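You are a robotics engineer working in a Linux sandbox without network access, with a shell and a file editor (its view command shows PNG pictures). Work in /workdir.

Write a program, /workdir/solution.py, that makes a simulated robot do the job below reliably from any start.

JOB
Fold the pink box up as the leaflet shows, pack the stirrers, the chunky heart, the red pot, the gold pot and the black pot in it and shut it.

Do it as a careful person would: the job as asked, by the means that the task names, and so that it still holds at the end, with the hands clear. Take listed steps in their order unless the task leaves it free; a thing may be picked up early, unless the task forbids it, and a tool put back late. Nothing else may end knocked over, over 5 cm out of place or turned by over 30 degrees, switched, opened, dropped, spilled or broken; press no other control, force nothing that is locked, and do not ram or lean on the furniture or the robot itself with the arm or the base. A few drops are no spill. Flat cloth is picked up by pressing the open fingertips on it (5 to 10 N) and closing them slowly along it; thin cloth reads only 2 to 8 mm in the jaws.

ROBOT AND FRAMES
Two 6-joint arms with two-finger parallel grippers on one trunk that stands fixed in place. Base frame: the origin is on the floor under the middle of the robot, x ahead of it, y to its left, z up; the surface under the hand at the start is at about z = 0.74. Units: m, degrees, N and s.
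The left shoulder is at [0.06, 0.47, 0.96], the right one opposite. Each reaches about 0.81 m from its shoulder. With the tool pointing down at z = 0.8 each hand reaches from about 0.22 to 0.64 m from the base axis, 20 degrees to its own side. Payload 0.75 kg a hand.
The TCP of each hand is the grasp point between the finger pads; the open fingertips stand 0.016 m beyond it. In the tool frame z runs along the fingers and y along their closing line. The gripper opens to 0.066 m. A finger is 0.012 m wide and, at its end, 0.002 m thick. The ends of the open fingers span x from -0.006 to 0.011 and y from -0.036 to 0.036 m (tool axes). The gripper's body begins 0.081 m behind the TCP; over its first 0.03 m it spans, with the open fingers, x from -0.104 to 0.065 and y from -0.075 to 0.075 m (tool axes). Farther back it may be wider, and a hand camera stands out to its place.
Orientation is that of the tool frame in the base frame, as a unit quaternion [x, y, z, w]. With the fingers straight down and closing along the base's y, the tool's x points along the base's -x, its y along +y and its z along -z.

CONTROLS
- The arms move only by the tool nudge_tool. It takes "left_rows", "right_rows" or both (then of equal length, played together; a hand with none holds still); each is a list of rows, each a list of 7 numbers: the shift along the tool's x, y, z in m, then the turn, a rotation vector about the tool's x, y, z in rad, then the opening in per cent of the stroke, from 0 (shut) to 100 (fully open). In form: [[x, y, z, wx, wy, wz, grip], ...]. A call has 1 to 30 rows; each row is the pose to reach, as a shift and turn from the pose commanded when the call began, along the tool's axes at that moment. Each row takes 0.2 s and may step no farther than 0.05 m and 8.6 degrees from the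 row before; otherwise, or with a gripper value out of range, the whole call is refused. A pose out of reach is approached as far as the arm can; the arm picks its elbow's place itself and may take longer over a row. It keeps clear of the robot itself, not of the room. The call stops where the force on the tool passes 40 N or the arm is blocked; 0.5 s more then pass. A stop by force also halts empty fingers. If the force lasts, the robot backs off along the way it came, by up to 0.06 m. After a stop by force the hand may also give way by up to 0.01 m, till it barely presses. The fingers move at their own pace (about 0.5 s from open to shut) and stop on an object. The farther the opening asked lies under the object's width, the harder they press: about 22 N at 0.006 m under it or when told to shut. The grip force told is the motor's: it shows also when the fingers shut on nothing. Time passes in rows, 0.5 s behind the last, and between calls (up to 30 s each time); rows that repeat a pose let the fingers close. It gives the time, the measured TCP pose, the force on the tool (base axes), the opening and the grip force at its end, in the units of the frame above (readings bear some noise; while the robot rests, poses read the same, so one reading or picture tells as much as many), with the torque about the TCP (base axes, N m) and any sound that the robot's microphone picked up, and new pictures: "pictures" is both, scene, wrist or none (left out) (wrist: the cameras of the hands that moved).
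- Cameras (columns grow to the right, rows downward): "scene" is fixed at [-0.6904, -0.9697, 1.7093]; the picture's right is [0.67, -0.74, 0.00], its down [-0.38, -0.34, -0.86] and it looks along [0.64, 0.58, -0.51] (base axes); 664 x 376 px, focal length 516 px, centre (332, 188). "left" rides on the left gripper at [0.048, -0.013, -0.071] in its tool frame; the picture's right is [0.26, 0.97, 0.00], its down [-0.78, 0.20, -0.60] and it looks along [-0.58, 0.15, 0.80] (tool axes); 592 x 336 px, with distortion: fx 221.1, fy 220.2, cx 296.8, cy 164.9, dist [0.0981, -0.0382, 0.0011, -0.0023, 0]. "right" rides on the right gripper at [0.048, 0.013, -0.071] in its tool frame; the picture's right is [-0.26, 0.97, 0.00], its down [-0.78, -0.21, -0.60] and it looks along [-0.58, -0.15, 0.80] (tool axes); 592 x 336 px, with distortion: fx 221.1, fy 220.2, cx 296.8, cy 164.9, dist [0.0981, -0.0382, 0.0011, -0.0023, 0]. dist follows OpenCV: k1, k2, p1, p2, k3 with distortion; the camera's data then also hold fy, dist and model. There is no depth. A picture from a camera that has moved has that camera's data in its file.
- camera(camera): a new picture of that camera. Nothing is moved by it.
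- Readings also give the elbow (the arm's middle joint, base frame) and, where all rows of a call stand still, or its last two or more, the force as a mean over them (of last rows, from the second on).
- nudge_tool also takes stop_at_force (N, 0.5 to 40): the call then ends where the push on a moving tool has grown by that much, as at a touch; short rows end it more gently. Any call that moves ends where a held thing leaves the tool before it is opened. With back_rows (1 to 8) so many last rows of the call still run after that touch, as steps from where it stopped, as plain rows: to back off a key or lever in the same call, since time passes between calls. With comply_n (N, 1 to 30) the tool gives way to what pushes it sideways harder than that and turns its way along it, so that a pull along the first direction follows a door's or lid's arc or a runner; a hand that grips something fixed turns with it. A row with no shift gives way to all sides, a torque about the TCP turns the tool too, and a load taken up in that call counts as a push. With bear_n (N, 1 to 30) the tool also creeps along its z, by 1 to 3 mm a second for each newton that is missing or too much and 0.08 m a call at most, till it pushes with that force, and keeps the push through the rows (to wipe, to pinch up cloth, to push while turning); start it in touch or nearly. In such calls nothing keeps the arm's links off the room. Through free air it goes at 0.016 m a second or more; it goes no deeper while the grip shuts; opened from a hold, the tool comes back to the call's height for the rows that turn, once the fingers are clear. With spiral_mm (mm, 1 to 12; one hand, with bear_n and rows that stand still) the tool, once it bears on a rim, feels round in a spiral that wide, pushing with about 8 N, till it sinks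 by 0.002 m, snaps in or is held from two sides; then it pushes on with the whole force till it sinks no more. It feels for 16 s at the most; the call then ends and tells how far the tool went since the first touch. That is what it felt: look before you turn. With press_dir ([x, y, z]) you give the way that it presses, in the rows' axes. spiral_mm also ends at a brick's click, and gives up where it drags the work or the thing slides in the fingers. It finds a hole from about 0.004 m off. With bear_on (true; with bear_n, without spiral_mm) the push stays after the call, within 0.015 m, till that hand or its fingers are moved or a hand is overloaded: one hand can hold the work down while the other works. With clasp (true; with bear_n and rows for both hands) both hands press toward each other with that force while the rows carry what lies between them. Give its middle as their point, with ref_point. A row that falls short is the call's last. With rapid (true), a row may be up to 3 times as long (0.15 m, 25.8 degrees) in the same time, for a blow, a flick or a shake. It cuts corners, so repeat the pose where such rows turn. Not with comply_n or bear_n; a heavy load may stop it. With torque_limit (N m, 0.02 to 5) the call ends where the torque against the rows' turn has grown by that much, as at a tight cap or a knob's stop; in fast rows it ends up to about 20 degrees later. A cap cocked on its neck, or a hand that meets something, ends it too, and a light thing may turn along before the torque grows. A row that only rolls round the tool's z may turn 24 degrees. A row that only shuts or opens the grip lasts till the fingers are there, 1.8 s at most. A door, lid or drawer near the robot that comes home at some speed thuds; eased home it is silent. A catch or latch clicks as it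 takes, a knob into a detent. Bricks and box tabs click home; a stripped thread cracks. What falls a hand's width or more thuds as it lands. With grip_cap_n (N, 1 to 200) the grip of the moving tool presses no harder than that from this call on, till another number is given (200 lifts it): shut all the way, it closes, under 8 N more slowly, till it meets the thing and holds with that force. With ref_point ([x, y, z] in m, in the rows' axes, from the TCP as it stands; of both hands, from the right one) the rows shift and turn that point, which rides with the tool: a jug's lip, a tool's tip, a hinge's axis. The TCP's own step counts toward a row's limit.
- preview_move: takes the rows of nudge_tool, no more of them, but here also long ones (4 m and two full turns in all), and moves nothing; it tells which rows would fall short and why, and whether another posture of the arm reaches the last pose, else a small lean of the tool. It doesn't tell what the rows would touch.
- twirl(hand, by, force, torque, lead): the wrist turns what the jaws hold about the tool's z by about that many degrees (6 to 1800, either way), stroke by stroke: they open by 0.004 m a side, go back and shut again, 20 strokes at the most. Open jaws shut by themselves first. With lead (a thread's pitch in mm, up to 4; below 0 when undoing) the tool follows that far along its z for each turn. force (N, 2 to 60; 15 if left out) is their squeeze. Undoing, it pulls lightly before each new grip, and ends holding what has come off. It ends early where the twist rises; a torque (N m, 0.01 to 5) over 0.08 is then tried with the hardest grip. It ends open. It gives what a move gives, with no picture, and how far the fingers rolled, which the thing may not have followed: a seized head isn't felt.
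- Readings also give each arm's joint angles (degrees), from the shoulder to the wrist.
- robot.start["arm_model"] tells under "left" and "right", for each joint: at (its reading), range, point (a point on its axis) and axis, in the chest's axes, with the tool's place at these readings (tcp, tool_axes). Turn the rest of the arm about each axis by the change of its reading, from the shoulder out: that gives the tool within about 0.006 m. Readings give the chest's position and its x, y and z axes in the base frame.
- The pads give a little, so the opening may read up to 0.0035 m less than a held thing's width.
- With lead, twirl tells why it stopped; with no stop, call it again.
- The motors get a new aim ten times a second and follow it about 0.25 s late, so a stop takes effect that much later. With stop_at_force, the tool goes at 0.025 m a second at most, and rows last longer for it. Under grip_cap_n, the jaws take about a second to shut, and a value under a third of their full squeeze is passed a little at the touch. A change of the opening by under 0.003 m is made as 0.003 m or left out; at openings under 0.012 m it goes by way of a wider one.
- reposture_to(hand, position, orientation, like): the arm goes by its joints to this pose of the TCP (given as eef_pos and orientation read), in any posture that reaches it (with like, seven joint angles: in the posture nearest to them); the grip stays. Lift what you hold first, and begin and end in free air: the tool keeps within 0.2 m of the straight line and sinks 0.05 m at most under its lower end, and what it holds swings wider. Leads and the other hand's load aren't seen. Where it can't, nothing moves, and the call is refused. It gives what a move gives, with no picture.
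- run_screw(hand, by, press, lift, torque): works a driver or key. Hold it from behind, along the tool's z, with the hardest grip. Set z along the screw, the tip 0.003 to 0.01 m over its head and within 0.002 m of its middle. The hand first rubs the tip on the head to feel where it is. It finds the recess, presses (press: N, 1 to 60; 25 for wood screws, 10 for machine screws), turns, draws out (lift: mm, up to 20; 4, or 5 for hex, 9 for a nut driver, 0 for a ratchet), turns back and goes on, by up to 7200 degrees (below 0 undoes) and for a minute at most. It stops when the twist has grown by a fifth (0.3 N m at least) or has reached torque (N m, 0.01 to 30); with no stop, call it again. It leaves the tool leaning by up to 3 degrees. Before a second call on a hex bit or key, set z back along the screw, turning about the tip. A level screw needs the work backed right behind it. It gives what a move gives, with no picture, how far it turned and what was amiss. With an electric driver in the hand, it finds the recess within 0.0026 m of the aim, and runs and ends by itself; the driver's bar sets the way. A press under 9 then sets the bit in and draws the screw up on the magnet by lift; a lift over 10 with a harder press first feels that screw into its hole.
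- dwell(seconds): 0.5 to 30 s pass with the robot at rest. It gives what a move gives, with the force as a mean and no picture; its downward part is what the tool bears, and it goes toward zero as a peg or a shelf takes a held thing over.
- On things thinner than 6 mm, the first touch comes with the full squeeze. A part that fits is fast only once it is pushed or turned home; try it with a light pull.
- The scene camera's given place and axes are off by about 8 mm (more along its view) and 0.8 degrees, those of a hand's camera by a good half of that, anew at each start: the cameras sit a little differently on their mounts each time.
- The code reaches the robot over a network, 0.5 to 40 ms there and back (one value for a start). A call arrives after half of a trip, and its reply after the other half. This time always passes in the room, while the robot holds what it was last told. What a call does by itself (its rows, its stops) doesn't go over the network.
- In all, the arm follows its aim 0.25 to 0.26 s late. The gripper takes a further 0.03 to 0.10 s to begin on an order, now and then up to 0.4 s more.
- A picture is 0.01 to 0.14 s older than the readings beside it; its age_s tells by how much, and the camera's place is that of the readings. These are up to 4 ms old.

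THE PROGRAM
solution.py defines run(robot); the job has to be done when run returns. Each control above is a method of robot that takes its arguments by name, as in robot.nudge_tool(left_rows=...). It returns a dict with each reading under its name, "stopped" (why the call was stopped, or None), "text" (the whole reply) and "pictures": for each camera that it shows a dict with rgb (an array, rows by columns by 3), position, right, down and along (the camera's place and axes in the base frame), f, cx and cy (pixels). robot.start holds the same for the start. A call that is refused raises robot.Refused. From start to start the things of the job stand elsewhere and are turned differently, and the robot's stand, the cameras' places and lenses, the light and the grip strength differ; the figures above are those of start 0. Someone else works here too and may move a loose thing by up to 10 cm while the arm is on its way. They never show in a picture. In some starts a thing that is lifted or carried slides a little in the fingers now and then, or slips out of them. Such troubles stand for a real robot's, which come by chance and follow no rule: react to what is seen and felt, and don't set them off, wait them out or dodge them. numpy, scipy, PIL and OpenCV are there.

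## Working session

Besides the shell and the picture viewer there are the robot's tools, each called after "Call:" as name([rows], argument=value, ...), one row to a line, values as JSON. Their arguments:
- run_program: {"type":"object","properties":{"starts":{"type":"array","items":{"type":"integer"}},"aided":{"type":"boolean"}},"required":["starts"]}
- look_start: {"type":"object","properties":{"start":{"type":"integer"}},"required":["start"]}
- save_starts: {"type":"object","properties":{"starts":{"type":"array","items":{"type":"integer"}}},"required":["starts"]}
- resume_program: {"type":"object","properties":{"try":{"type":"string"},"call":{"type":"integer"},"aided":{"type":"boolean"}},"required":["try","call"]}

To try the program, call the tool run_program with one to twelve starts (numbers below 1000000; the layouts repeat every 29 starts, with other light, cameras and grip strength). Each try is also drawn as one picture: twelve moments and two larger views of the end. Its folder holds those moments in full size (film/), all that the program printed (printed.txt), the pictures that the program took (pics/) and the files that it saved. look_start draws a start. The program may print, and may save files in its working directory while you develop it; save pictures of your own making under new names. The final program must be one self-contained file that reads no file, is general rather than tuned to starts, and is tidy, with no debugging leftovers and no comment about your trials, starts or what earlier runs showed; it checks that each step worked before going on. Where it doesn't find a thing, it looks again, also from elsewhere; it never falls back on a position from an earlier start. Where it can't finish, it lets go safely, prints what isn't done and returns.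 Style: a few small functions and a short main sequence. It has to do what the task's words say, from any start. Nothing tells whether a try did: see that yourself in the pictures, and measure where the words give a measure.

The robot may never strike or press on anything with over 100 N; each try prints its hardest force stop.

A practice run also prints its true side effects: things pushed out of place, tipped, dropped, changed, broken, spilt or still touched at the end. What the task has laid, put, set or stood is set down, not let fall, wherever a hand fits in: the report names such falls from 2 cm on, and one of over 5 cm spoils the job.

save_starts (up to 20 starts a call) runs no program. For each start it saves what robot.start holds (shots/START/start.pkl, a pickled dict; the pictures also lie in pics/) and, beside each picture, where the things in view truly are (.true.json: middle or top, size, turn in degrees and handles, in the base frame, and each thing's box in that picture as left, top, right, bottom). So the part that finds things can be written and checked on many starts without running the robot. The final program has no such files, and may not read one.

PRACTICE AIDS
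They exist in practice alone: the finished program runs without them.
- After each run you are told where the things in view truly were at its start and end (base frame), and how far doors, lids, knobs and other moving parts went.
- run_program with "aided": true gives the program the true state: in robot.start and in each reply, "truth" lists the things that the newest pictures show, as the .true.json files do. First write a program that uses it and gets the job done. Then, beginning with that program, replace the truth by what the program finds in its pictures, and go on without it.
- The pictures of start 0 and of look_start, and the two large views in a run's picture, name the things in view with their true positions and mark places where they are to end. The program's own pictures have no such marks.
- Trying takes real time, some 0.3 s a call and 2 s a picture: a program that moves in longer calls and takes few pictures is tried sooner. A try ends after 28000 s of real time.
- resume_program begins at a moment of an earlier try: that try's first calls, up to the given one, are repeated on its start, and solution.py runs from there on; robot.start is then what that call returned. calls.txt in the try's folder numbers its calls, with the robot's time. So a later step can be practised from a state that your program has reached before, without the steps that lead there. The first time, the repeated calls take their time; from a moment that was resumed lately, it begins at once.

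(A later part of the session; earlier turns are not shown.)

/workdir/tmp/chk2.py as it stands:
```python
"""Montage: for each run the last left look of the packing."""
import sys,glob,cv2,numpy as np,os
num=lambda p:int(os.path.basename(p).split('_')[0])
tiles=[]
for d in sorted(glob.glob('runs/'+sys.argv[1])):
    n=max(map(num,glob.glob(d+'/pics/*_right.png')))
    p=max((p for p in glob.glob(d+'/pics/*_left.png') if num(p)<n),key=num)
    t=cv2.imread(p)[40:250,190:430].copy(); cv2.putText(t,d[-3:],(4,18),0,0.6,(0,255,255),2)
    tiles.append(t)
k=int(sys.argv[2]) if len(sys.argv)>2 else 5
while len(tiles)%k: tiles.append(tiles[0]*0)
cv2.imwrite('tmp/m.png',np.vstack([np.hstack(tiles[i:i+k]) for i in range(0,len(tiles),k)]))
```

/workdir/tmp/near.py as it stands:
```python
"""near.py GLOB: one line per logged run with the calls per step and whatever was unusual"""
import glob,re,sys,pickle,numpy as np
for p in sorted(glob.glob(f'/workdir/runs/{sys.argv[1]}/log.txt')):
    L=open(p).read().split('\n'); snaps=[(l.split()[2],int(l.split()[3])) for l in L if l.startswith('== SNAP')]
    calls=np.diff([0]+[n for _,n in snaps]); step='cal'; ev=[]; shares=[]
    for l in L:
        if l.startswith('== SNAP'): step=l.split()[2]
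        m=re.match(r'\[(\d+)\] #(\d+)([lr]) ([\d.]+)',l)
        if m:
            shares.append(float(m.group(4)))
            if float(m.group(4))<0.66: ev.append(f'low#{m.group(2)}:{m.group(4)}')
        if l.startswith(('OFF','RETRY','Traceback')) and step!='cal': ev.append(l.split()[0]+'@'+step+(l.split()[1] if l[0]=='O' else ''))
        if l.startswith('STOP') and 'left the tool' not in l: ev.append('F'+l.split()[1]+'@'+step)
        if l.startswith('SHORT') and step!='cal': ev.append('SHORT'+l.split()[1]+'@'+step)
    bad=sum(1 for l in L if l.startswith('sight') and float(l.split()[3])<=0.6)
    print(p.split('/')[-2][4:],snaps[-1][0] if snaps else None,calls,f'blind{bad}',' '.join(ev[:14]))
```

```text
truly, at the end (base frame, m): pink box middle [0.378, -0.064, 0.741], turned 180.0 degrees; pink box back wall middle [0.377, -0.152, 0.767], turned to 87.7 degrees (shut 90.0, open 0.0); pink box lid middle [0.378, -0.071, 0.789], turned to 94.6 degrees (shut 90.0, open 0.0); pink box wall top middle [0.379, 0.019, 0.793], turned to 89.2 degrees (shut 90.0, open 0.0); pink box right lid wing middle [0.286, -0.068, 0.769], turned to 90.0 degrees (shut 90.0, open 0.0); pink box right side middle [0.281, -0.063, 0.767], turned to 89.7 degrees (shut 90.0, open 0.0); pink box front wall middle [0.379, 0.023, 0.767], turned to 89.4 degrees (shut 90.0, open 0.0); pink box inner wall middle [0.379, 0.016, 0.768], turned to 90.0 degrees (shut 90.0, open 0.0); pink box left side middle [0.475, -0.065, 0.767], turned to 89.7 degrees (shut 90.0, open 0.0)
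truly, parts that move: pink box right side turns from 90 (shut) to 0 (open) degrees: 0 at the start, 0 to 126.3 on the way, 89.7 at the end; pink box front wall turns from 90 (shut) to 0 (open) degrees: -0 at the start, -2 to 90.9 on the way, 89.4 at the end; pink box right front ear turns from 90 (shut) to 0 (open) degrees: -0 at the start, -0.1 to 147.9 on the way, 89.6 at the end; pink box wall top turns from 90 (shut) to 0 (open) degrees: -0 at the start, -0.3 to 92.4 on the way, 89.2 at the end; pink box back wall turns from 90 (shut) to 0 (open) degrees: -0 at the start, -0.4 to 90.5 on the way, 87.7 at the end; pink box inner wall turns from 90 (shut) to 0 (open) degrees: -0 at the start, -1.2 to 110.3 on the way, 90 at the end; pink box left side turns from 90 (shut) to 0 (open) degrees: 0 at the start, 0 to 142 on the way, 89.7 at the end; pink box left front ear turns from 90 (shut) to 0 (open) degrees: -0 at the start, -17 to 147.1 on the way, 89.6 at the end
ended

start 212: the program ran to its end; ended at 1558 s after 808 calls; force stops 0; side effects: none; picture: runs/126_start212/film.png
truly, at the start (base frame, m): pink box middle [0.446, -0.141, 0.741], turned 158.0 degrees; stirrers middle [0.477, 0.207, 0.748], turned 13.0 degrees; pink box inside top [0.446, -0.142, 0.743], turned 158.0 degrees; chunky heart middle [0.331, 0.122, 0.749], turned -47.0 degrees; red pot middle [0.543, 0.113, 0.755], turned 64.0 degrees; gold pot middle [0.345, 0.326, 0.755], turned 81.0 degrees; black pot middle [0.654, 0.201, 0.755], turned -97.0 degrees; pink box right side middle [0.333, -0.095, 0.741], turned to 0.0 degrees (shut 90.0, open 0.0); pink box right front ear middle [0.376, 0.009, 0.741], turned to -0.0 degrees (shut 90.0, open 0.0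); pink box front wall middle [0.489, -0.037, 0.741], turned to -0.0 degrees (shut 90.0, open 0.0); pink box right back ear middle [0.291, -0.198, 0.741], turned to 0.0 degrees (shut 90.0, open 0.0); pink box wall top middle [0.5, -0.01, 0.741], turned to -0.0 degrees (shut 90.0, open 0.0); pink box inner wall middle [0.511, 0.016, 0.741], turned to -0.0 degrees (shut 90.0, open 0.0); pink box back wall middle [0.404, -0.245, 0.741], turned to -0.0 degrees (shut 90.0, open 0.0); pink box left side middle [0.56, -0.187, 0.741], turned to 0.0 degrees (shut 90.0, open 0.0); pink box left front ear middle [0.602, -0.083, 0.741], turned to -0.0 degrees (shut 90.0, open 0.0)
truly, at the end (base frame, m): pink box middle [0.373, -0.062, 0.741], turned -179.0 degrees; pink box back wall middle [0.374, -0.15, 0.767], turned to 87.7 degrees (shut 90.0, open 0.0); pink box lid middle [0.373, -0.069, 0.789], turned to 94.6 degrees (shut 90.0, open 0.0); pink box wall top middle [0.372, 0.021, 0.793], turned to 89.2 degrees (shut 90.0, open 0.0); pink box right lid wing middle [0.281, -0.068, 0.769], turned to 91.9 degrees (shut 90.0, open 0.0); pink box right side middle [0.276, -0.063, 0.767], turned to 89.7 degrees (shut 90.0, open 0.0); pink box front wall middle [0.372, 0.025, 0.767], turned to 89.4 degrees (shut 90.0, open 0.0); pink box inner wall middle [0.372, 0.017, 0.768], turned to 90.0 degrees (shut 90.0, open 0.0); pink box left side middle [0.469, -0.061, 0.767], turned to 89.7 degrees (shut 90.0, open 0.0)
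truly, parts that move: pink box right side turns from 90 (shut) to 0 (open) degrees: 0 at the start, 0 to 128.1 on the way, 89.7 at the end; pink box right front ear turns from 90 (shut) to 0 (open) degrees: -0 at the start, -0.6 to 147.2 on the way, 89.6 at the end; pink box front wall turns from 90 (shut) to 0 (open) degrees: -0 at the start, -1.8 to 90.7 on the way, 89.4 at the end; pink box right back ear turns from 90 (shut) to 0 (open) degrees: 0 at the start, 0 to 148.1 on the way, 89.5 at the end; pink box wall top turns from 90 (shut) to 0 (open) degrees: -0 at the start, -0.3 to 92.8 on the way, 89.2 at the end; pink box inner wall turns from 90 (shut) to 0 (open) degrees: -0 at the start, -1.1 to 110 on the way, 90 at the end; pink box back wall turns from 90 (shut) to 0 (open) degrees: -0 at the start, -1.4 to 90.5 on the way, 87.7 at the end; pink box left side turns from 90 (shut) to 0 (open) degrees: 0 at the start, 0 to 142.6 on the way, 89.7 at the end
ended

start 213: the program ran to its end; ended at 1426 s after 729 calls; force stops 0; side effects: none; picture: runs/126_start213/film.png
truly, at the start (base frame, m): pink box middle [0.427, -0.152, 0.741], turned 175.0 degrees; stirrers middle [0.451, 0.107, 0.748], turned -165.0 degrees; pink box inside top [0.427, -0.153, 0.743], turned 175.0 degrees; chunky heart middle [0.325, 0.323, 0.749], turned 41.0 degrees; red pot middle [0.317, 0.232, 0.755], turned 138.0 degrees; gold pot middle [0.64, 0.243, 0.755], turned 167.0 degrees; black pot middle [0.493, 0.285, 0.755], turned 2.0 degrees; pink box right front ear middle [0.315, -0.029, 0.741], turned to -0.0 degrees (shut 90.0, open 0.0); pink box right side middle [0.305, -0.141, 0.741], turned to 0.0 degrees (shut 90.0, open 0.0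); pink box front wall middle [0.437, -0.04, 0.741], turned to -0.0 degrees (shut 90.0, open 0.0); pink box wall top middle [0.439, -0.011, 0.741], turned to -0.0 degrees (shut 90.0, open 0.0); pink box inner wall middle [0.442, 0.017, 0.741], turned to -0.0 degrees (shut 90.0, open 0.0); pink box right back ear middle [0.296, -0.252, 0.741], turned to 0.0 degrees (shut 90.0, open 0.0); pink box back wall middle [0.417, -0.264, 0.741], turned to -0.0 degrees (shut 90.0, open 0.0); pink box left front ear middle [0.558, -0.05, 0.741], turned to -0.0 degrees (shut 90.0, open 0.0); pink box left side middle [0.549, -0.162, 0.741], turned to 0.0 degrees (shut 90.0, open 0.0)
truly, at the end (base frame, m): pink box back wall middle [0.371, -0.16, 0.767], turned to 87.7 degrees (shut 90.0, open 0.0); pink box lid middle [0.371, -0.079, 0.789], turned to 94.6 degrees (shut 90.0, open 0.0); pink box right lid wing middle [0.278, -0.077, 0.769], turned to 88.8 degrees (shut 90.0, open 0.0); pink box wall top middle [0.371, 0.011, 0.793], turned to 90.1 degrees (shut 90.0, open 0.0); pink box right side middle [0.274, -0.073, 0.767], turned to 89.7 degrees (shut 90.0, open 0.0); pink box front wall middle [0.371, 0.014, 0.767], turned to 89.4 degrees (shut 90.0, open 0.0); pink box inner wall middle [0.371, 0.007, 0.767], turned to 89.1 degrees (shut 90.0, open 0.0); pink box left side middle [0.467, -0.072, 0.767], turned to 89.7 degrees (shut 90.0, open 0.0)
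truly, parts that move: pink box right front ear turns from 90 (shut) to 0 (open) degrees: -0 at the start, -0 to 148.3 on the way, 89.6 at the end; pink box right side turns from 90 (shut) to 0 (open) degrees: 0 at the start, 0 to 126.1 on the way, 89.7 at the end; pink box front wall turns from 90 (shut) to 0 (open) degrees: -0 at the start, -1.5 to 90.9 on the way, 89.4 at the end; pink box wall top turns from 90 (shut) to 0 (open) degrees: -0 at the start, -0.3 to 93.5 on the way, 90.1 at the end; pink box inner wall turns from 90 (shut) to 0 (open) degrees: -0 at the start, -0.8 to 109.9 on the way, 89.1 at the end; pink box right back ear turns from 90 (shut) to 0 (open) degrees: 0 at the start, 0 to 148.4 on the way, 89.5 at the end; pink box back wall turns from 90 (shut) to 0 (open) degrees: -0 at the start, -1.7 to 90.5 on the way, 87.7 at the end; pink box left front ear turns from 90 (shut) to 0 (open) degrees: -0 at the start, -15.8 to 145.8 on the way, 89.6 at the end
ended

start 214: the program ran to its end; ended at 1437 s after 737 calls; force stops 0; side effects: none; picture: runs/126_start214/film.png
truly, at the start (base frame, m): pink box middle [0.345, -0.037, 0.741], turned 166.0 degrees; stirrers middle [0.307, 0.361, 0.748], turned 99.0 degrees; pink box inside top [0.344, -0.039, 0.743], turned 166.0 degrees; chunky heart middle [0.427, 0.292, 0.749], turned -54.0 degrees; red pot middle [0.362, 0.206, 0.755], turned 173.0 degrees; gold pot middle [0.585, 0.246, 0.755], turned 53.0 degrees; black pot middle [0.507, 0.189, 0.755], turned -34.0 degrees; pink box right side middle [0.226, -0.008, 0.741], turned to 0.0 degrees (shut 90.0, open 0.0); pink box back wall middle [0.318, -0.146, 0.741], turned to -0.0 degrees (shut 90.0, open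 0.0); pink box right back ear middle [0.199, -0.116, 0.741], turned to 0.0 degrees (shut 90.0, open 0.0); pink box front wall middle [0.372, 0.072, 0.741], turned to -0.0 degrees (shut 90.0, open 0.0); pink box right front ear middle [0.254, 0.102, 0.741], turned to -0.0 degrees (shut 90.0, open 0.0); pink box wall top middle [0.379, 0.1, 0.741], turned to -0.0 degrees (shut 90.0, open 0.0); pink box left side middle [0.463, -0.067, 0.741], turned to 0.0 degrees (shut 90.0, open 0.0); pink box inner wall middle [0.386, 0.127, 0.741], turned to -0.0 degrees (shut 90.0, open 0.0); pink box left back ear middle [0.436, -0.175, 0.741], turned to 0.0 degrees (shut 90.0, open 0.0)
truly, at the end (base frame, m): pink box back wall middle [0.372, -0.156, 0.767], turned to 87.7 degrees (shut 90.0, open 0.0); pink box lid middle [0.372, -0.075, 0.789], turned to 94.6 degrees (shut 90.0, open 0.0); pink box wall top middle [0.373, 0.015, 0.793], turned to 89.3 degrees (shut 90.0, open 0.0); pink box right lid wing middle [0.28, -0.073, 0.769], turned to 89.6 degrees (shut 90.0, open 0.0); pink box right side middle [0.276, -0.068, 0.767], turned to 89.7 degrees (shut 90.0, open 0.0); pink box front wall middle [0.373, 0.018, 0.767], turned to 89.4 degrees (shut 90.0, open 0.0); pink box inner wall middle [0.373, 0.011, 0.767], turned to 89.9 degrees (shut 90.0, open 0.0); pink box lid flap middle [0.373, 0.007, 0.765], turned to 85.1 degrees (shut 90.0, open 0.0); pink box left side middle [0.469, -0.069, 0.767], turned to 89.7 degrees (shut 90.0, open 0.0)
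truly, parts that move: pink box right side turns from 90 (shut) to 0 (open) degrees: 0 at the start, 0 to 128.3 on the way, 89.7 at the end; pink box back wall turns from 90 (shut) to 0 (open) degrees: -0 at the start, -0.3 to 90.5 on the way, 87.7 at the end; pink box right back ear turns from 90 (shut) to 0 (open) degrees: 0 at the start, -0.1 to 148.3 on the way, 89.5 at the end; pink box front wall turns from 90 (shut) to 0 (open) degrees: -0 at the start, -1.8 to 90.7 on the way, 89.4 at the end; pink box right front ear turns from 90 (shut) to 0 (open) degrees: -0 at the start, -0.4 to 147.8 on the way, 89.6 at the end; pink box wall top turns from 90 (shut) to 0 (open) degrees: -0 at the start, -0.4 to 92.6 on the way, 89.3 at the end; pink box left side turns from 90 (shut) to 0 (open) degrees: 0 at the start, 0 to 141.5 on the way, 89.7 at the end; pink box inner wall turns from 90 (shut) to 0 (open) degrees: -0 at the start, -0.6 to 109.7 on the way, 89.9 at the end
ended

start 215: the program ran to its end; ended at 1453 s after 741 calls; force stops 0; side effects: none; picture: runs/126_start215/film.png
truly, at the start (base frame, m): pink box middle [0.416, -0.146, 0.741], turned -162.0 degrees; stirrers middle [0.558, 0.147, 0.748], turned -102.0 degrees; pink box inside top [0.416, -0.148, 0.743], turned -162.0 degrees; chunky heart middle [0.297, 0.311, 0.749], turned 22.0 degrees; red pot middle [0.332, 0.107, 0.755], turned -100.0 degrees; gold pot middle [0.457, 0.299, 0.755], turned -162.0 degrees; black pot middle [0.416, 0.12, 0.755], turned -158.0 degrees; pink box right front ear middle [0.265, -0.077, 0.741], turned to -0.0 degrees (shut 90.0, open 0.0); pink box wall top middle [0.372, -0.012, 0.741], turned to -0.0 degrees (shut 90.0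, open 0.0); pink box front wall middle [0.381, -0.039, 0.741], turned to -0.0 degrees (shut 90.0, open 0.0); pink box inner wall middle [0.363, 0.015, 0.741], turned to -0.0 degrees (shut 90.0, open 0.0); pink box right side middle [0.3, -0.184, 0.741], turned to 0.0 degrees (shut 90.0, open 0.0); pink box left front ear middle [0.497, -0.001, 0.741], turned to -0.0 degrees (shut 90.0, open 0.0); pink box right back ear middle [0.334, -0.29, 0.741], turned to 0.0 degrees (shut 90.0, open 0.0); pink box left side middle [0.532, -0.108, 0.741], turned to 0.0 degrees (shut 90.0, open 0.0); pink box back wall middle [0.45, -0.253, 0.741], turned to -0.0 degrees (shut 90.0, open 0.0)
truly, at the end (base frame, m): pink box middle [0.375, -0.067, 0.741], turned 180.0 degrees; pink box back wall middle [0.375, -0.155, 0.767], turned to 87.6 degrees (shut 90.0, open 0.0); pink box lid middle [0.375, -0.074, 0.789], turned to 94.7 degrees (shut 90.0, open 0.0); pink box wall top middle [0.376, 0.016, 0.793], turned to 88.1 degrees (shut 90.0, open 0.0); pink box right lid wing middle [0.282, -0.072, 0.769], turned to 88.0 degrees (shut 90.0, open 0.0); pink box right side middle [0.278, -0.067, 0.767], turned to 89.7 degrees (shut 90.0, open 0.0); pink box front wall middle [0.376, 0.019, 0.767], turned to 89.4 degrees (shut 90.0, open 0.0); pink box inner wall middle [0.375, 0.012, 0.768], turned to 91.1 degrees (shut 90.0, open 0.0); pink box left side middle [0.472, -0.068, 0.767], turned to 89.7 degrees (shut 90.0, open 0.0)
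truly, parts that move: pink box right front ear turns from 90 (shut) to 0 (open) degrees: -0 at the start, -1.2 to 148.3 on the way, 89.6 at the end; pink box wall top turns from 90 (shut) to 0 (open) degrees: -0 at the start, -0.5 to 91.8 on the way, 88.1 at the end; pink box front wall turns from 90 (shut) to 0 (open) degrees: -0 at the start, -1.9 to 90.7 on the way, 89.4 at the end; pink box inner wall turns from 90 (shut) to 0 (open) degrees: -0 at the start, -1 to 110 on the way, 91.1 at the end; pink box right side turns from 90 (shut) to 0 (open) degrees: 0 at the start, 0 to 128.9 on the way, 89.7 at the end; pink box left front ear turns from 90 (shut) to 0 (open) degrees: -0 at the start, -23.3 to 147.3 on the way, 89.6 at the end; pink box right back ear turns from 90 (shut) to 0 (open) degrees: 0 at the start, -1.2 to 148.6 on the way, 89.5 at the end; pink box left side turns from 90 (shut) to 0 (open) degrees: 0 at the start, 0 to 144.4 on the way, 89.7 at the end
ended

start 216: the program ran to its end; ended at 1499 s after 774 calls; force stops 0; side effects: none; picture: runs/126_start216/film.png
truly, at the start (base frame, m): pink box middle [0.393, -0.103, 0.741], turned -168.0 degrees; stirrers middle [0.418, 0.23, 0.748], turned 139.0 degrees; pink box inside top [0.393, -0.105, 0.743], turned -168.0 degrees; chunky heart middle [0.305, 0.297, 0.749], turned -104.0 degrees; red pot middle [0.356, 0.388, 0.755], turned -101.0 degrees; gold pot middle [0.301, 0.194, 0.755], turned 132.0 degrees; black pot middle [0.322, 0.128, 0.755], turned -91.0 degrees; pink box front wall middle [0.369, 0.007, 0.741], turned to -0.0 degrees (shut 90.0, open 0.0); pink box wall top middle [0.363, 0.035, 0.741], turned to -0.0 degrees (shut 90.0,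 open 0.0); pink box inner wall middle [0.357, 0.062, 0.741], turned to -0.0 degrees (shut 90.0, open 0.0); pink box right side middle [0.274, -0.129, 0.741], turned to 0.0 degrees (shut 90.0, open 0.0); pink box left front ear middle [0.488, 0.033, 0.741], turned to -0.0 degrees (shut 90.0, open 0.0); pink box left side middle [0.512, -0.077, 0.741], turned to 0.0 degrees (shut 90.0, open 0.0); pink box back wall middle [0.417, -0.213, 0.741], turned to -0.0 degrees (shut 90.0, open 0.0); pink box right back ear middle [0.298, -0.238, 0.741], turned to 0.0 degrees (shut 90.0, open 0.0); pink box left back ear middle [0.536, -0.186, 0.741], turned to 0.0 degrees (shut 90.0, open 0.0)
truly, at the end (base frame, m): pink box middle [0.374, -0.06, 0.741], turned -180.0 degrees; pink box back wall middle [0.374, -0.148, 0.767], turned to 87.7 degrees (shut 90.0, open 0.0); pink box lid middle [0.374, -0.067, 0.789], turned to 94.6 degrees (shut 90.0, open 0.0); pink box right lid wing middle [0.283, -0.065, 0.769], turned to 94.1 degrees (shut 90.0, open 0.0); pink box wall top middle [0.373, 0.023, 0.793], turned to 89.8 degrees (shut 90.0, open 0.0); pink box right side middle [0.277, -0.061, 0.767], turned to 89.7 degrees (shut 90.0, open 0.0); pink box front wall middle [0.373, 0.026, 0.767], turned to 89.4 degrees (shut 90.0, open 0.0); pink box inner wall middle [0.373, 0.019, 0.767], turned to 89.4 degrees (shut 90.0, open 0.0); pink box left side middle [0.47, -0.06, 0.767], turned to 89.7 degrees (shut 90.0, open 0.0)
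truly, parts that move: pink box front wall turns from 90 (shut) to 0 (open) degrees: -0 at the start, -2.9 to 92.3 on the way, 89.4 at the end; pink box wall top turns from 90 (shut) to 0 (open) degrees: -0 at the start, -0.5 to 93.4 on the way, 89.8 at the end; pink box inner wall turns from 90 (shut) to 0 (open) degrees: -0 at the start, -0.8 to 109.6 on the way, 89.4 at the end; pink box right side turns from 90 (shut) to 0 (open) degrees: 0 at the start, 0 to 131.4 on the way, 89.7 at the end; pink box left front ear turns from 90 (shut) to 0 (open) degrees: -0 at the start, -13.9 to 145.5 on the way, 89.6 at the end; pink box left side turns from 90 (shut) to 0 (open) degrees: 0 at the start, 0 to 141.3 on the way, 89.7 at the end; pink box back wall turns from 90 (shut) to 0 (open) degrees: -0 at the start, -0.7 to 90.5 on the way, 87.7 at the end; pink box right back ear turns from 90 (shut) to 0 (open) degrees: 0 at the start, 0 to 147.9 on the way, 89.5 at the end
ended

start 217: the program ran to its end; ended at 1523 s after 783 calls; force stops 0; side effects: none; picture: runs/126_start217/film.png
truly, at the start (base frame, m): pink box middle [0.429, -0.071, 0.741], turned -176.0 degrees; stirrers middle [0.536, 0.284, 0.748], turned -153.0 degrees; pink box inside top [0.43, -0.073, 0.743], turned -176.0 degrees; chunky heart middle [0.334, 0.336, 0.749], turned 42.0 degrees; red pot middle [0.452, 0.183, 0.755], turned 75.0 degrees; gold pot middle [0.299, 0.249, 0.755], turned 72.0 degrees; black pot middle [0.522, 0.186, 0.755], turned -121.0 degrees; pink box right side middle [0.308, -0.081, 0.741], turned to 0.0 degrees (shut 90.0, open 0.0); pink box right front ear middle [0.299, 0.031, 0.741], turned to -0.0 degrees (shut 90.0, open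 0.0); pink box front wall middle [0.421, 0.041, 0.741], turned to -0.0 degrees (shut 90.0, open 0.0); pink box wall top middle [0.418, 0.069, 0.741], turned to -0.0 degrees (shut 90.0, open 0.0); pink box right back ear middle [0.316, -0.192, 0.741], turned to 0.0 degrees (shut 90.0, open 0.0); pink box back wall middle [0.438, -0.183, 0.741], turned to -0.0 degrees (shut 90.0, open 0.0); pink box inner wall middle [0.416, 0.098, 0.741], turned to -0.0 degrees (shut 90.0, open 0.0); pink box left side middle [0.551, -0.062, 0.741], turned to 0.0 degrees (shut 90.0, open 0.0); pink box left front ear middle [0.542, 0.05, 0.741], turned to -0.0 degrees (shut 90.0, open 0.0)
truly, at the end (base frame, m): pink box back wall middle [0.369, -0.151, 0.767], turned to 87.7 degrees (shut 90.0, open 0.0); pink box lid middle [0.368, -0.07, 0.789], turned to 94.6 degrees (shut 90.0, open 0.0); pink box wall top middle [0.366, 0.02, 0.793], turned to 90.1 degrees (shut 90.0, open 0.0); pink box right lid wing middle [0.277, -0.069, 0.769], turned to 94.4 degrees (shut 90.0, open 0.0); pink box right side middle [0.271, -0.065, 0.767], turned to 89.7 degrees (shut 90.0, open 0.0); pink box front wall middle [0.366, 0.024, 0.767], turned to 89.4 degrees (shut 90.0, open 0.0); pink box inner wall middle [0.366, 0.016, 0.767], turned to 89.1 degrees (shut 90.0, open 0.0); pink box left side middle [0.464, -0.062, 0.767], turned to 89.7 degrees (shut 90.0, open 0.0)
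truly, parts that move: pink box right side turns from 90 (shut) to 0 (open) degrees: 0 at the start, 0 to 129.1 on the way, 89.7 at the end; pink box right front ear turns from 90 (shut) to 0 (open) degrees: -0 at the start, -0.2 to 148 on the way, 89.6 at the end; pink box front wall turns from 90 (shut) to 0 (open) degrees: -0 at the start, -1.6 to 91.2 on the way, 89.4 at the end; pink box wall top turns from 90 (shut) to 0 (open) degrees: -0 at the start, -0.4 to 94 on the way, 90.1 at the end; pink box right back ear turns from 90 (shut) to 0 (open) degrees: 0 at the start, 0 to 148.3 on the way, 89.5 at the end; pink box back wall turns from 90 (shut) to 0 (open) degrees: -0 at the start, -1.1 to 90.5 on the way, 87.7 at the end; pink box inner wall turns from 90 (shut) to 0 (open) degrees: -0 at the start, -0.8 to 109.6 on the way, 89.1 at the end; pink box left side turns from 90 (shut) to 0 (open) degrees: 0 at the start, 0 to 141.7 on the way, 89.7 at the end
ended

start 218: the program ran to its end; ended at 1419 s after 743 calls; force stops 0; side effects: none; picture: runs/126_start218/film.png
truly, at the start (base frame, m): pink box middle [0.293, -0.137, 0.741], turned 152.0 degrees; stirrers middle [0.445, 0.111, 0.748], turned 39.0 degrees; pink box inside top [0.292, -0.138, 0.743], turned 152.0 degrees; chunky heart middle [0.289, 0.336, 0.749], turned 176.0 degrees; red pot middle [0.284, 0.165, 0.755], turned 173.0 degrees; gold pot middle [0.333, 0.244, 0.755], turned 142.0 degrees; black pot middle [0.445, 0.3, 0.755], turned -108.0 degrees; pink box front wall middle [0.345, -0.037, 0.741], turned to -0.0 degrees (shut 90.0, open 0.0); pink box right front ear middle [0.238, 0.02, 0.741], turned to -0.0 degrees (shut 90.0, open 0.0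); pink box wall top middle [0.359, -0.012, 0.741], turned to -0.0 degrees (shut 90.0, open 0.0); pink box right side middle [0.185, -0.079, 0.741], turned to 0.0 degrees (shut 90.0, open 0.0); pink box inner wall middle [0.372, 0.013, 0.741], turned to -0.0 degrees (shut 90.0, open 0.0); pink box left front ear middle [0.453, -0.094, 0.741], turned to -0.0 degrees (shut 90.0, open 0.0); pink box left side middle [0.401, -0.194, 0.741], turned to 0.0 degrees (shut 90.0, open 0.0); pink box back wall middle [0.24, -0.236, 0.741], turned to -0.0 degrees (shut 90.0, open 0.0); pink box left back ear middle [0.348, -0.292, 0.741], turned to 0.0 degrees (shut 90.0, open 0.0)
truly, at the end (base frame, m): pink box middle [0.374, -0.066, 0.741], turned 180.0 degrees; pink box back wall middle [0.373, -0.153, 0.767], turned to 87.7 degrees (shut 90.0, open 0.0); pink box lid middle [0.374, -0.073, 0.789], turned to 94.6 degrees (shut 90.0, open 0.0); pink box wall top middle [0.374, 0.018, 0.793], turned to 88.5 degrees (shut 90.0, open 0.0); pink box right lid wing middle [0.282, -0.07, 0.769], turned to 92.0 degrees (shut 90.0, open 0.0); pink box right side middle [0.277, -0.065, 0.767], turned to 89.7 degrees (shut 90.0, open 0.0); pink box front wall middle [0.374, 0.021, 0.767], turned to 89.4 degrees (shut 90.0, open 0.0); pink box inner wall middle [0.374, 0.014, 0.768], turned to 90.7 degrees (shut 90.0, open 0.0); pink box lid flap middle [0.374, 0.009, 0.765], turned to 85.1 degrees (shut 90.0, open 0.0); pink box left side middle [0.47, -0.067, 0.767], turned to 89.7 degrees (shut 90.0, open 0.0); box leaflet middle [0.619, -0.061, 0.873], turned -90.0 degrees
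truly, parts that move: pink box front wall turns from 90 (shut) to 0 (open) degrees: -0 at the start, -1.3 to 91 on the way, 89.4 at the end; pink box right front ear turns from 90 (shut) to 0 (open) degrees: -0 at the start, -0 to 148.5 on the way, 89.6 at the end; pink box wall top turns from 90 (shut) to 0 (open) degrees: -0 at the start, -0.4 to 92.3 on the way, 88.5 at the end; pink box right side turns from 90 (shut) to 0 (open) degrees: 0 at the start, 0 to 130.1 on the way, 89.7 at the end; pink box inner wall turns from 90 (shut) to 0 (open) degrees: -0 at the start, -1.1 to 110.1 on the way, 90.7 at the end; pink box left front ear turns from 90 (shut) to 0 (open) degrees: -0 at the start, -13.1 to 147.1 on the way, 89.6 at the end; pink box left side turns from 90 (shut) to 0 (open) degrees: 0 at the start, 0 to 140.7 on the way, 89.7 at the end; pink box back wall turns from 90 (shut) to 0 (open) degrees: -0 at the start, -0.6 to 90.5 on the way, 87.7 at the end
ended

start 219: the program ran to its end; ended at 1501 s after 790 calls; force stops 1, the hardest at 40 N; side effects: none; picture: runs/126_start219/film.png
truly, at the start (base frame, m): pink box middle [0.366, -0.133, 0.741], turned 168.0 degrees; stirrers middle [0.503, 0.084, 0.748], turned -69.0 degrees; pink box inside top [0.366, -0.134, 0.743], turned 168.0 degrees; chunky heart middle [0.359, 0.142, 0.749], turned 98.0 degrees; red pot middle [0.337, 0.29, 0.755], turned -30.0 degrees; gold pot middle [0.413, 0.312, 0.755], turned -179.0 degrees; black pot middle [0.47, 0.315, 0.755], turned 169.0 degrees; pink box right front ear middle [0.27, 0.003, 0.741], turned to -0.0 degrees (shut 90.0, open 0.0); pink box right side middle [0.247, -0.107, 0.741], turned to 0.0 degrees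 (shut 90.0, open 0.0); pink box front wall middle [0.39, -0.023, 0.741], turned to -0.0 degrees (shut 90.0, open 0.0); pink box wall top middle [0.396, 0.005, 0.741], turned to -0.0 degrees (shut 90.0, open 0.0); pink box inner wall middle [0.402, 0.033, 0.741], turned to -0.0 degrees (shut 90.0, open 0.0); pink box right back ear middle [0.223, -0.216, 0.741], turned to 0.0 degrees (shut 90.0, open 0.0); pink box back wall middle [0.342, -0.242, 0.741], turned to -0.0 degrees (shut 90.0, open 0.0); pink box left front ear middle [0.509, -0.048, 0.741], turned to -0.0 degrees (shut 90.0, open 0.0); pink box left side middle [0.485, -0.158, 0.741], turned to 0.0 degrees (shut 90.0, open 0.0)
truly, at the end (base frame, m): pink box middle [0.373, -0.07, 0.741], turned 180.0 degrees; pink box back wall middle [0.373, -0.157, 0.767], turned to 87.7 degrees (shut 90.0, open 0.0); pink box lid middle [0.373, -0.077, 0.789], turned to 94.6 degrees (shut 90.0, open 0.0); pink box wall top middle [0.373, 0.014, 0.793], turned to 89.6 degrees (shut 90.0, open 0.0); pink box right lid wing middle [0.282, -0.074, 0.769], turned to 92.0 degrees (shut 90.0, open 0.0); pink box right side middle [0.277, -0.07, 0.767], turned to 89.7 degrees (shut 90.0, open 0.0); pink box front wall middle [0.373, 0.017, 0.767], turned to 89.5 degrees (shut 90.0, open 0.0); pink box inner wall middle [0.373, 0.01, 0.767], turned to 90.4 degrees (shut 90.0, open 0.0); pink box left side middle [0.47, -0.07, 0.767], turned to 89.7 degrees (shut 90.0, open 0.0)
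truly, parts that move: pink box right front ear turns from 90 (shut) to 0 (open) degrees: -0 at the start, -0.2 to 147.8 on the way, 89.6 at the end; pink box right side turns from 90 (shut) to 0 (open) degrees: 0 at the start, 0 to 132.8 on the way, 89.7 at the end; pink box front wall turns from 90 (shut) to 0 (open) degrees: -0 at the start, -1.3 to 91.3 on the way, 89.5 at the end; pink box wall top turns from 90 (shut) to 0 (open) degrees: -0 at the start, -0.4 to 92.2 on the way, 89.6 at the end; pink box inner wall turns from 90 (shut) to 0 (open) degrees: -0 at the start, -1.2 to 109.6 on the way, 90.4 at the end; pink box right back ear turns from 90 (shut) to 0 (open) degrees: 0 at the start, 0 to 148.8 on the way, 89.5 at the end; pink box back wall turns from 90 (shut) to 0 (open) degrees: -0 at the start, -2.2 to 90.5 on the way, 87.7 at the end; pink box left front ear turns from 90 (shut) to 0 (open) degrees: -0 at the start, -13.1 to 146.7 on the way, 89.6 at the end
ended
```

```bash
cd /workdir; cp -r v3 tmp/v3_126; for d in runs/126_*; do echo -n "$(basename $d) "; grep "stage 75" $d/log.txt | sed 's/.*BW/BW/' | tr '\n' ' '; grep "flap tip" $d/log.txt | tail -n +2 | tr '\n' ' '; grep "lid pressed" $d/log.txt | sed 's/.*pressed//' | cut -c1-28 | tr '\n' ' '; cat $d/printed.txt; echo; done; python3 tmp/near.py '126_*' | cut -c1-220; python3 tmp/chk2.py '126_*' 4
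```

```text
126_start208 BW 85.9 L 76.9 LF 108.2 edge [-0.0654  0.1005] tip [-0.0646  0.0569] flap tip -0.0755 0.0373  [ 0.0007 -0.0661  0.0477] L ended

126_start209 BW 86.0 L 77.6 LF 106.6 edge [-0.0661  0.0983] tip [-0.066   0.0547] flap tip -0.0774 0.0374  [-0.0004 -0.0669  0.0482] L ended

126_start210 BW 85.9 L 77.0 LF 112.2 edge [-0.0654  0.1002] tip [-0.0616  0.0568] flap tip -0.0757 0.0398  [ 0.0009 -0.0665  0.0492] L ended

126_start211 BW 86.0 L 78.0 LF 104.1 edge [-0.0664  0.0972] tip [-0.0679  0.0537] flap tip -0.075 0.0354  [ 0.0019 -0.0649  0.0486] L ended

126_start212 BW 86.0 L 78.0 LF 106.4 edge [-0.0664  0.0972] tip [-0.0661  0.0537] flap tip -0.0767 0.0363  [-0.0003 -0.0673  0.0494] L ended

126_start213 BW 86.0 L 77.8 LF 108.8 edge [-0.0663  0.0978] tip [-0.0643  0.0542] flap tip -0.0783 0.0326  [ 0.0033 -0.0641  0.0485] L ended

126_start214 BW 85.9 L 77.5 LF 108.8 edge [-0.0659  0.0989] tip [-0.0642  0.0553] flap tip -0.0743 0.0362  [ 0.0005 -0.0651  0.0488] L ended

126_start215 BW 85.9 L 76.9 LF 108.6 edge [-0.0654  0.1005] tip [-0.0643  0.0569] flap tip -0.0771 0.0383  [ 0.0001 -0.0662  0.0481] L ended

126_start216 BW 86.1 L 78.1 LF 99.4 edge [-0.0667  0.0967] tip [-0.0715  0.0534] flap tip -0.0773 0.0373  [-0.0003 -0.0671  0.046 ] L ended

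126_start217 BW 86.0 L 77.5 LF 111.0 edge [-0.066   0.0986] tip [-0.0626  0.0551] flap tip -0.0771 0.0376  [ 0.     -0.0652  0.0487] L ended

126_start218 BW 86.0 L 77.4 LF 107.6 edge [-0.0659  0.0989] tip [-0.0652  0.0553] flap tip -0.074 0.0346  [-0.0003 -0.0664  0.0501] L ended

126_start219 BW 86.1 L 78.7 LF 106.1 edge [-0.0671  0.0951] tip [-0.0664  0.0515] flap tip -0.0727 0.0347  [ 0.0001 -0.0664  0.0485] L ended

start208 end [ 28 195  80  36  55  43 203 119  41] blind0 OFF@shut_lid760
start209 end [ 27 160  80  36  62  43 175 113  41] blind0 OFF@shut_lid697
start210 end [ 28 173  80  36  55  43 209 105  39] blind0 F543@crease_lid
start211 end [ 32 171  80  36  55  43 186 116  39] blind1 low#51:0.64 low#52:0.64 low#53:0.63
start212 end [ 28 181  80  36  55  43 226 120  39] blind0 
start213 end [ 28 146  80  36  59  43 188 110  39] blind0 
start214 end [ 28 174  80  36  55  43 174 108  39] blind0 
start215 end [ 28 176  80  36  55  43 175 109  39] blind0 
start216 end [ 28 171  80  36  55  61 186 118  39] blind0 
start217 end [ 28 170  80  36  55  43 220 112  39] blind0 
start218 end [ 32 174  80  36  55  43 174 110  39] blind3 low#0:0.64
start219 end [ 28 188  80  36  58  43 207 111  39] blind0 F529@crease_lid
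```

View /workdir/tmp/m.png

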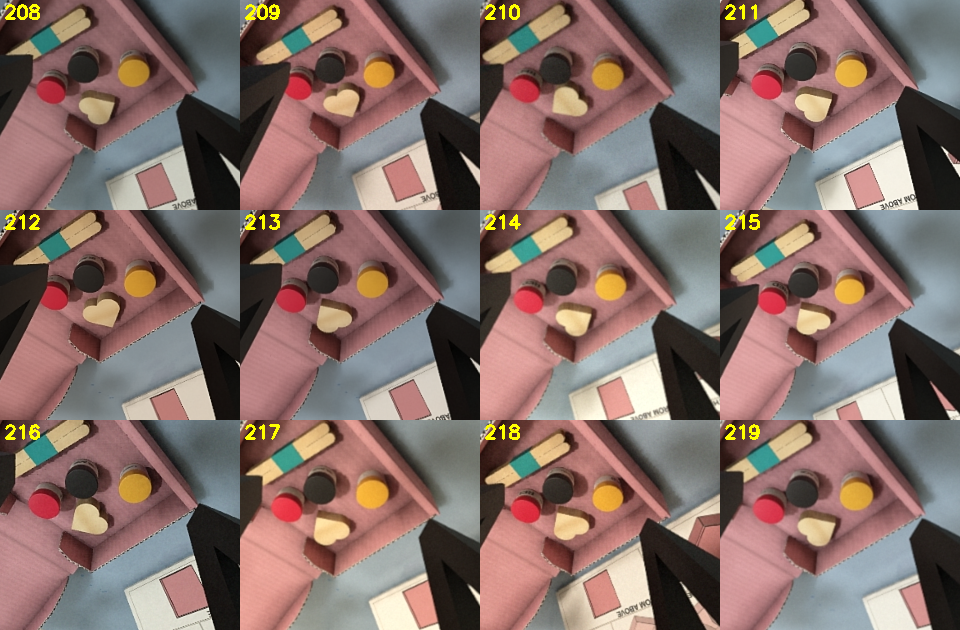

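```bash
cd /workdir && sed -n 1,175p v3/3_fold.py; sed -n '/^def lift_lid/,$p' v3/3_fold.py
```

```text
# ---------------------------------------------------------------------------------------------------- creasing flaps

# spots on each crease at which the right hand may stand astride it
STANCES = {"right side": [(0.0965, 0), (0.0965, 0.04), (0.0965, 0.07)], "left side": [(-0.0965, 0.04), (-0.0965, 0.07)],
           "right lid wing": [(0.0924, 0.22)], "left lid wing": [(-0.0924, 0.24)],
           "lid flap": [(0, 0.3005)], "wall top": [(0, -0.1444)]}


class Straddle:
    """The right hand astride a flap: one finger stands on the panel beside the crease, the other beyond the flap's edge."""

    def __init__(self, rig, frame, name):
        outward = PANELS[name].outward
        self.rig, self.arm, self.side = rig, rig.right, np.sign(outward @ (Y - X))
        self.width = 0.0494 if name == "wall top" else PANELS[name].width
        self.floor, self.inside, self.press = CARD, 0.009, 0
        stances = [frame @ pose(rz(np.arctan2(-outward[1], -outward[0])), [*spot, 0]) for spot in STANCES[name]]
        self.ease, self.frame = best([(self.room(T) - 0.06 * i, T) for i, T in enumerate(stances)])

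    def at(self, lean, gap, height=0.0, further=0.0):
        """The hand with its standing finger `inside` the crease, or a little further."""
        tip = [self.inside + further, 0, self.floor + height + 0.002 * np.sin(np.radians(max(lean, 0)))]
        return hand_at(self.frame, tip, slant(X, -lean), self.side * X, self.side * gap / 2)

    def room(self, stance):
        """How well, up to 1, a stance keeps the arm from being stretched and the hand from the robot's stand."""
        self.frame = stance
        poses = self.at(0, STROKE, 0.075), self.at(-2.5, STROKE), self.at(44, 0.045)
        elbow = min(self.arm.motors(T)[2] if self.arm.reaches(T) else -9 for T in poses)
        return min(1, (elbow - 0.35) / 0.35, (poses[0][0, 3] - 0.255) / 0.02)

    def most_lean(self):
        return next((lean for lean in range(44, 12, -4) if self.arm.reaches(self.at(lean, 0.02, further=0.004))), 12)

    def push(self, most=31):
        """The push of the standing finger, eased where the reading nears the robot's limit or has passed it."""
        self.press *= 0.8 if np.linalg.norm(self.arm.force) > most or "its limit" in self.rig.stopped else 1
        return -self.press * Z

    def seat(self, rest, press, inside):
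        """Stands one finger on the panel and closes the other on the flap's edge; gives how far that stands out."""
        rig, arm, lean = self.rig, self.arm, -2.5 if rest < 4 else -1.0
        span = self.width * np.cos(np.radians(rest))
        self.press, self.inside = press, min(inside, max(STROKE - span - 0.008, (STROKE - span) * 0.55))
        wide = min(STROKE, span + self.inside + 0.01)
        rig.swing(arm, self.at(lean, wide, 0.075), gap=wide)
        rig.go(arm, self.at(lean, wide, 0.012))
        rig.go(arm, self.at(lean, wide), speed=0.006, push=-5 * Z)
        self.floor = arm.tip(self.frame, self.side * wide / 2)[2]
        rig.go(arm, *[self.at(lean, wide)] * 2, push=-press * Z)
        gaps = np.linspace(wide, span + self.inside - 0.002, 4)[1:]
        rig.go(arm, *[self.at(lean, gap) for gap in gaps], gap=gaps, push=self.push(33), grip_cap_n=10)
        tru(rig, f"   seat floor {self.floor * 1e3:.1f} gap {arm.gap * 1e3:.1f}/{(span + self.inside) * 1e3:.1f} {arm.squeeze}")  # DEV
        return span

    def stroke(self, rest, top):
        """Rolls the hand about the standing finger, so that the other one lifts the flap's edge by friction."""
        rig, arm = self.rig, self.arm
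        span = self.seat(rest, 25, 0.009)
        rig.go(arm, arm.aim, gap=span - 0.006)
        for lean in np.arange(12, min(top, self.most_lean()) + 1, 8):
            rig.go(arm, self.at(lean, arm.gap, further=0.002), gap=arm.gap - 0.008, speed=0.006,
                   push=self.push(24 if lean == 12 else 31), grip_cap_n=11 - 0.13 * lean)
            if arm.squeeze < 1:
                break
        if arm.squeeze > 0.5:
            rig.wait(7)
        tru(rig, f"   stroke {lean} {arm.squeeze}")  # DEV
        self.leave(lean)

    def opening(self, angle, lean):
        """The gap at which the outer finger holds the flap at an angle, by its face or by its tip."""
        angle, lean = np.radians([angle, lean])
        rise, tilt = CARD / 2 + 0.002 * np.sin(lean), angle - lean
        face = self.width * np.cos(tilt) + CARD / 2 * np.sin(tilt) + self.inside * np.cos(lean) - rise * np.sin(lean)
        if angle <= np.pi / 2:
            return face
        return max(face, (CARD / 2 + self.inside * np.sin(angle) + rise * np.cos(angle)) / np.sin(tilt))

    def turn_over(self, rest, top):
        """Closes on a flap that is well up and rolls it over, then holds it till the crease has set."""
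        self.seat(rest, 20, 0.04)
        top = min(top, 70 + 2600 * self.inside)
        upright = min(90, top - 10)
        angles = np.r_[np.linspace(rest, upright, 4)[1:], np.linspace(upright, top, 7)[1:]]
        leans = np.interp(angles, [min(70, rest), 130], [-1, min(40, self.most_lean())])
        gaps = np.array([self.opening(*state) for state in zip(angles, leans)])
        for part in np.split(np.arange(9), [3, 5, 7]):
            self.rig.insist(self.arm, *[self.at(leans[i], gaps[i]) for i in part], gap=gaps[part] - 0.0015, speed=0.005,
                            push=self.push(), grip_cap_n=14)
        self.rig.wait(9)
        tru(self.rig, f"   over {top:.0f} {self.arm.squeeze}")  # DEV
        self.leave(leans[-1])

    def leave(self, lean):
        """Eases the push, opens the hand fully, so that the flap springs back clear of it, and takes it up."""
        rig, arm = self.rig, self.arm
        rig.press(arm, -11 * Z)
        rig.go(arm, arm.aim, gap=arm.gap, push=-5 * Z)
        rig.go(arm, self.at(0.3 * lean, STROKE, 0.002), gap=[STROKE], speed=0.008, push=0 * Z)
        rig.go(arm, self.at(0, STROKE, 0.08))


def crease(rig, box, name, goal, top):
    """Bends a flap, as far as `top` degrees, until it springs back to no less than the goal."""
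    rest, tipped = box.angles.get(name, 0), box.tipped()
    for slack in np.arange(-5, 6).clip(0):
        guesses = either(name, np.arange(rest, max(0.7 * top, rest + 1), 15))
        frame = box.look(rig.right, CREASE_VIEWS[name], *guesses)
        if box.in_glare(name, rest):
            box.look(rig.right, raised(CREASE_VIEWS[name], 0.13), *guesses)
        rest = box.angles[name]
        if rest >= goal - slack:
            return
        if box.tipped() != tipped:
            raise Trouble("the box has rocked over")
        if rest > 33:
            Straddle(rig, frame, name).turn_over(rest, top)
        else:
            Straddle(rig, frame, name).stroke(max(rest, 0), min(top, 44))
    raise Trouble(f"the {name} does not stay folded")


def handiest_wall(box):
    """The side whose wall is up and that lies best for the right hand."""
    return max(SIDE, key=lambda s: (box.angles.get(f"{SIDE[s]} side", 0) > 55, s * (box.place[0, 3] - 0.355)))


def slide_box(rig, box, x, y, tipped=False):
    """Slides the box, squared up, to a place by one of its raised side walls; gives its frame there.

    With its back wall up the box rests either on its base or, `tipped`, on its lid."""
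    arm, goal = rig.right, flat(x, y, np.pi)
    for _ in range(4):
        back = box.angles.get("back wall")
        postures = [{"tipped": state, "back wall": back} for state in (False, True) if back]
        frame = box.look(arm, CREASE_VIEWS[f"{SIDE[handiest_wall(box)]} side"], *postures)
        distance, turn = apart(box.place, goal)
        if distance < 0.008 and turn < 0.06 and box.tipped() == tipped:
            return frame
        s, before = handiest_wall(box), tray(box.angles)
        grip = hand_at(np.eye(4), [s * 0.0965, 0.03, 0.026], -Z, X)
        overhang = 0.051 * np.cos(np.radians(box.angles[f"{SIDE[s]} side"]))
        astride = frame @ before @ shifted(grip, s * X * max(overhang - 0.018, 0))
        rig.swing(arm, raised(astride, 0.07), gap=0.054)
        rig.go(arm, astride)
        rig.go(arm, frame @ before @ grip, gap=0, grip_cap_n=200)
        box.angles["tipped"] = tipped
        after = tray(box.angles)
        way = [blend(frame, goal @ inv(box.place) @ frame, t) @ blend(before, after, t) for t in (0.2, 0.4, 0.6, 0.8, 1, 1)]
        rig.go(arm, *[T @ grip for T in way], speed=0.015)
        box.place = laid_flat(arm.aim @ inv(after @ grip))
        rig.go(arm, arm.aim, gap=0.045)
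        rig.go(arm, raised(arm.aim, 0.07))
    raise Trouble("the box does not slide to its place")


def put_back(rig, box, x, y):
    """Slides the box back to its place if it was last seen well off it."""
    distance, turn = apart(box.place, flat(x, y, np.pi))
    if distance > 0.02 or turn > 0.12:
        slide_box(rig, box, x, y)


def pin(rig, arm, frame, spot, toward, lean):
    """Holds the box down with the fingertips."""
    def at(height):
        return hand_at(frame, [*spot, height], slant(toward, lean), -Y)

    rig.swing(arm, at(0.1), gap=0)
    rig.go(arm, at(0.015))
    rig.go(arm, at(CARD), speed=0.006, push=-5 * Z)
    rig.go(arm, *[at(arm.tip(frame)[2])] * 2, push=-22 * Z)


def lift_lid(rig, frame):
    """The right hand slips a finger under the flap's lifted edge and raises the lid till the back wall is upright."""
    def at(y, z, lean=52):
        return hand_at(frame, [0, y, z], slant(-Y, lean), -Y, -STROKE / 2)

    def under(back, lid):
        return at(*on_lid(back, lid, 0.15, CARD / 2), min(52, 66 - 0.45 * back))

    arm = rig.right
    rig.swing(arm, at(0.365, 0.08), gap=STROKE)
    rig.go(arm, at(0.365, 0.014))
    rig.go(arm, at(0.35, 0.007), at(0.33, 0.007), speed=0.004)
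    sl(rig, frame)  # DEV
    rig.go(arm, at(0.305, 0.02), under(4, 10), under(14, 12), speed=0.003)
    sl(rig, frame)  # DEV
    rig.go(arm, *[under(back, 12) for back in np.linspace(20, 90, 8)], speed=0.008)
    sl(rig, frame)  # DEV
    rig.wait(8)
    rig.go(arm, under(78, 6), under(62, 2), under(46, 0), under(30, 0), speed=0.012)
    rig.go(arm, at(0.33, 0.13), at(0.36, 0.22, 45))


def raise_back(rig, box):
    for _ in range(4):
        flap = box.angles.get("lid flap", 0)
        box.look(rig.right, LID_VIEW, *[{"back wall": back, "lid flap": flap} for back in range(0, 50, 7)])
        if box.angles["back wall"] > 30:
            return
        put_back(rig, box, *ROLL_PLACE)
        crease(rig, box, "lid flap", 20, 44)
        pin(rig, rig.left, box.place, (-0.025, -0.015), Y - 0.4 * X, 27)
        lift_lid(rig, box.look(rig.right, CREASE_VIEWS["lid flap"]))
        box.angles["back wall"] = 37
        unpin(rig, rig.left)
        rig.park(rig.left)
    raise Trouble("the back wall does not stay up")


def crease_lid(rig, box):
    """Creases the lid's wings and flap with the box tipped onto its lid, so that the table backs it."""
    slide_box(rig, box, *PACK_PLACE, tipped=True)
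    crease(rig, box, "left lid wing", 87, 152)
    slide_box(rig, box, 0.404, -0.08, tipped=True)
    crease(rig, box, "right lid wing", 87, 152)
    crease(rig, box, "lid flap", 50, 103)
    slide_box(rig, box, *PACK_PLACE)
    for name in ("left lid wing", "right lid wing"):
        box.look(rig.right, LID_VIEW, *either(name, (0, 45, 88)))
        if box.angles[name] < 75:
            raise Trouble(f"the {name} has not stayed folded")
    rig.park(rig.right)
```

```bash
cd /workdir && for x in "210 543" "219 529"; do set -- $x; echo == $1; awk -v n=$2 '{ if (match($0,/^\[[0-9]+\]/)) k=substr($0,2,RLENGTH-2)+0; if (k>=n-14 && k<=n+10) print }' runs/126_start$1/log.txt | cut -c1-200; done; grep -h "F[0-9]*@" <(python3 tmp/near.py '11[79]_*') | cut -c1-150
```

```text
== 210
[532]    stroke 44 3.5 RLW=59 t35
[538] #49r 0.84 [408 -73 180] [-5 17  0] RLW:33/32
STOP 543 stopped in row 3 (right hand): the force on the tool passed its limit at 40 N (the reading
[545]    seat floor 2.5 gap 53.0/45.1 0.1  t34
[552]    stroke 44 5.5 RLW=79 t34
== 219
[520] #47r 0.79 [404 -81 180] [ 0 19  0] T:1 BW:36/36
[522] #48r 0.87 [403 -81 180] [-1 19  0] RLW:-0/0
[527]    seat floor 2.3 gap 48.6/51.8 0.0  t36
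STOP 529 stopped in row 6 (right hand): the force on the tool passed its limit at 40 N (the reading
[532]    stroke 20 0.0  t36
[538] #49r 0.86 [411 -78 180] [-2 19  0] RLW:0/0
start68 end [ 28 181  80  36  59  43 208 119  35] blind0 F563@crease_lid
start203 end [ 28 176  80  36  59  44 194 107  35] blind0 F530@crease_lid
start206 shut_lid [ 28 172  80  36  55  43 195 113] blind0 low#97:0.60 RETRY@shut_lid OFF@shut_lid787 OFF@shut_lid789 SHORT792@shut_lid OFF@shut_lid79
```

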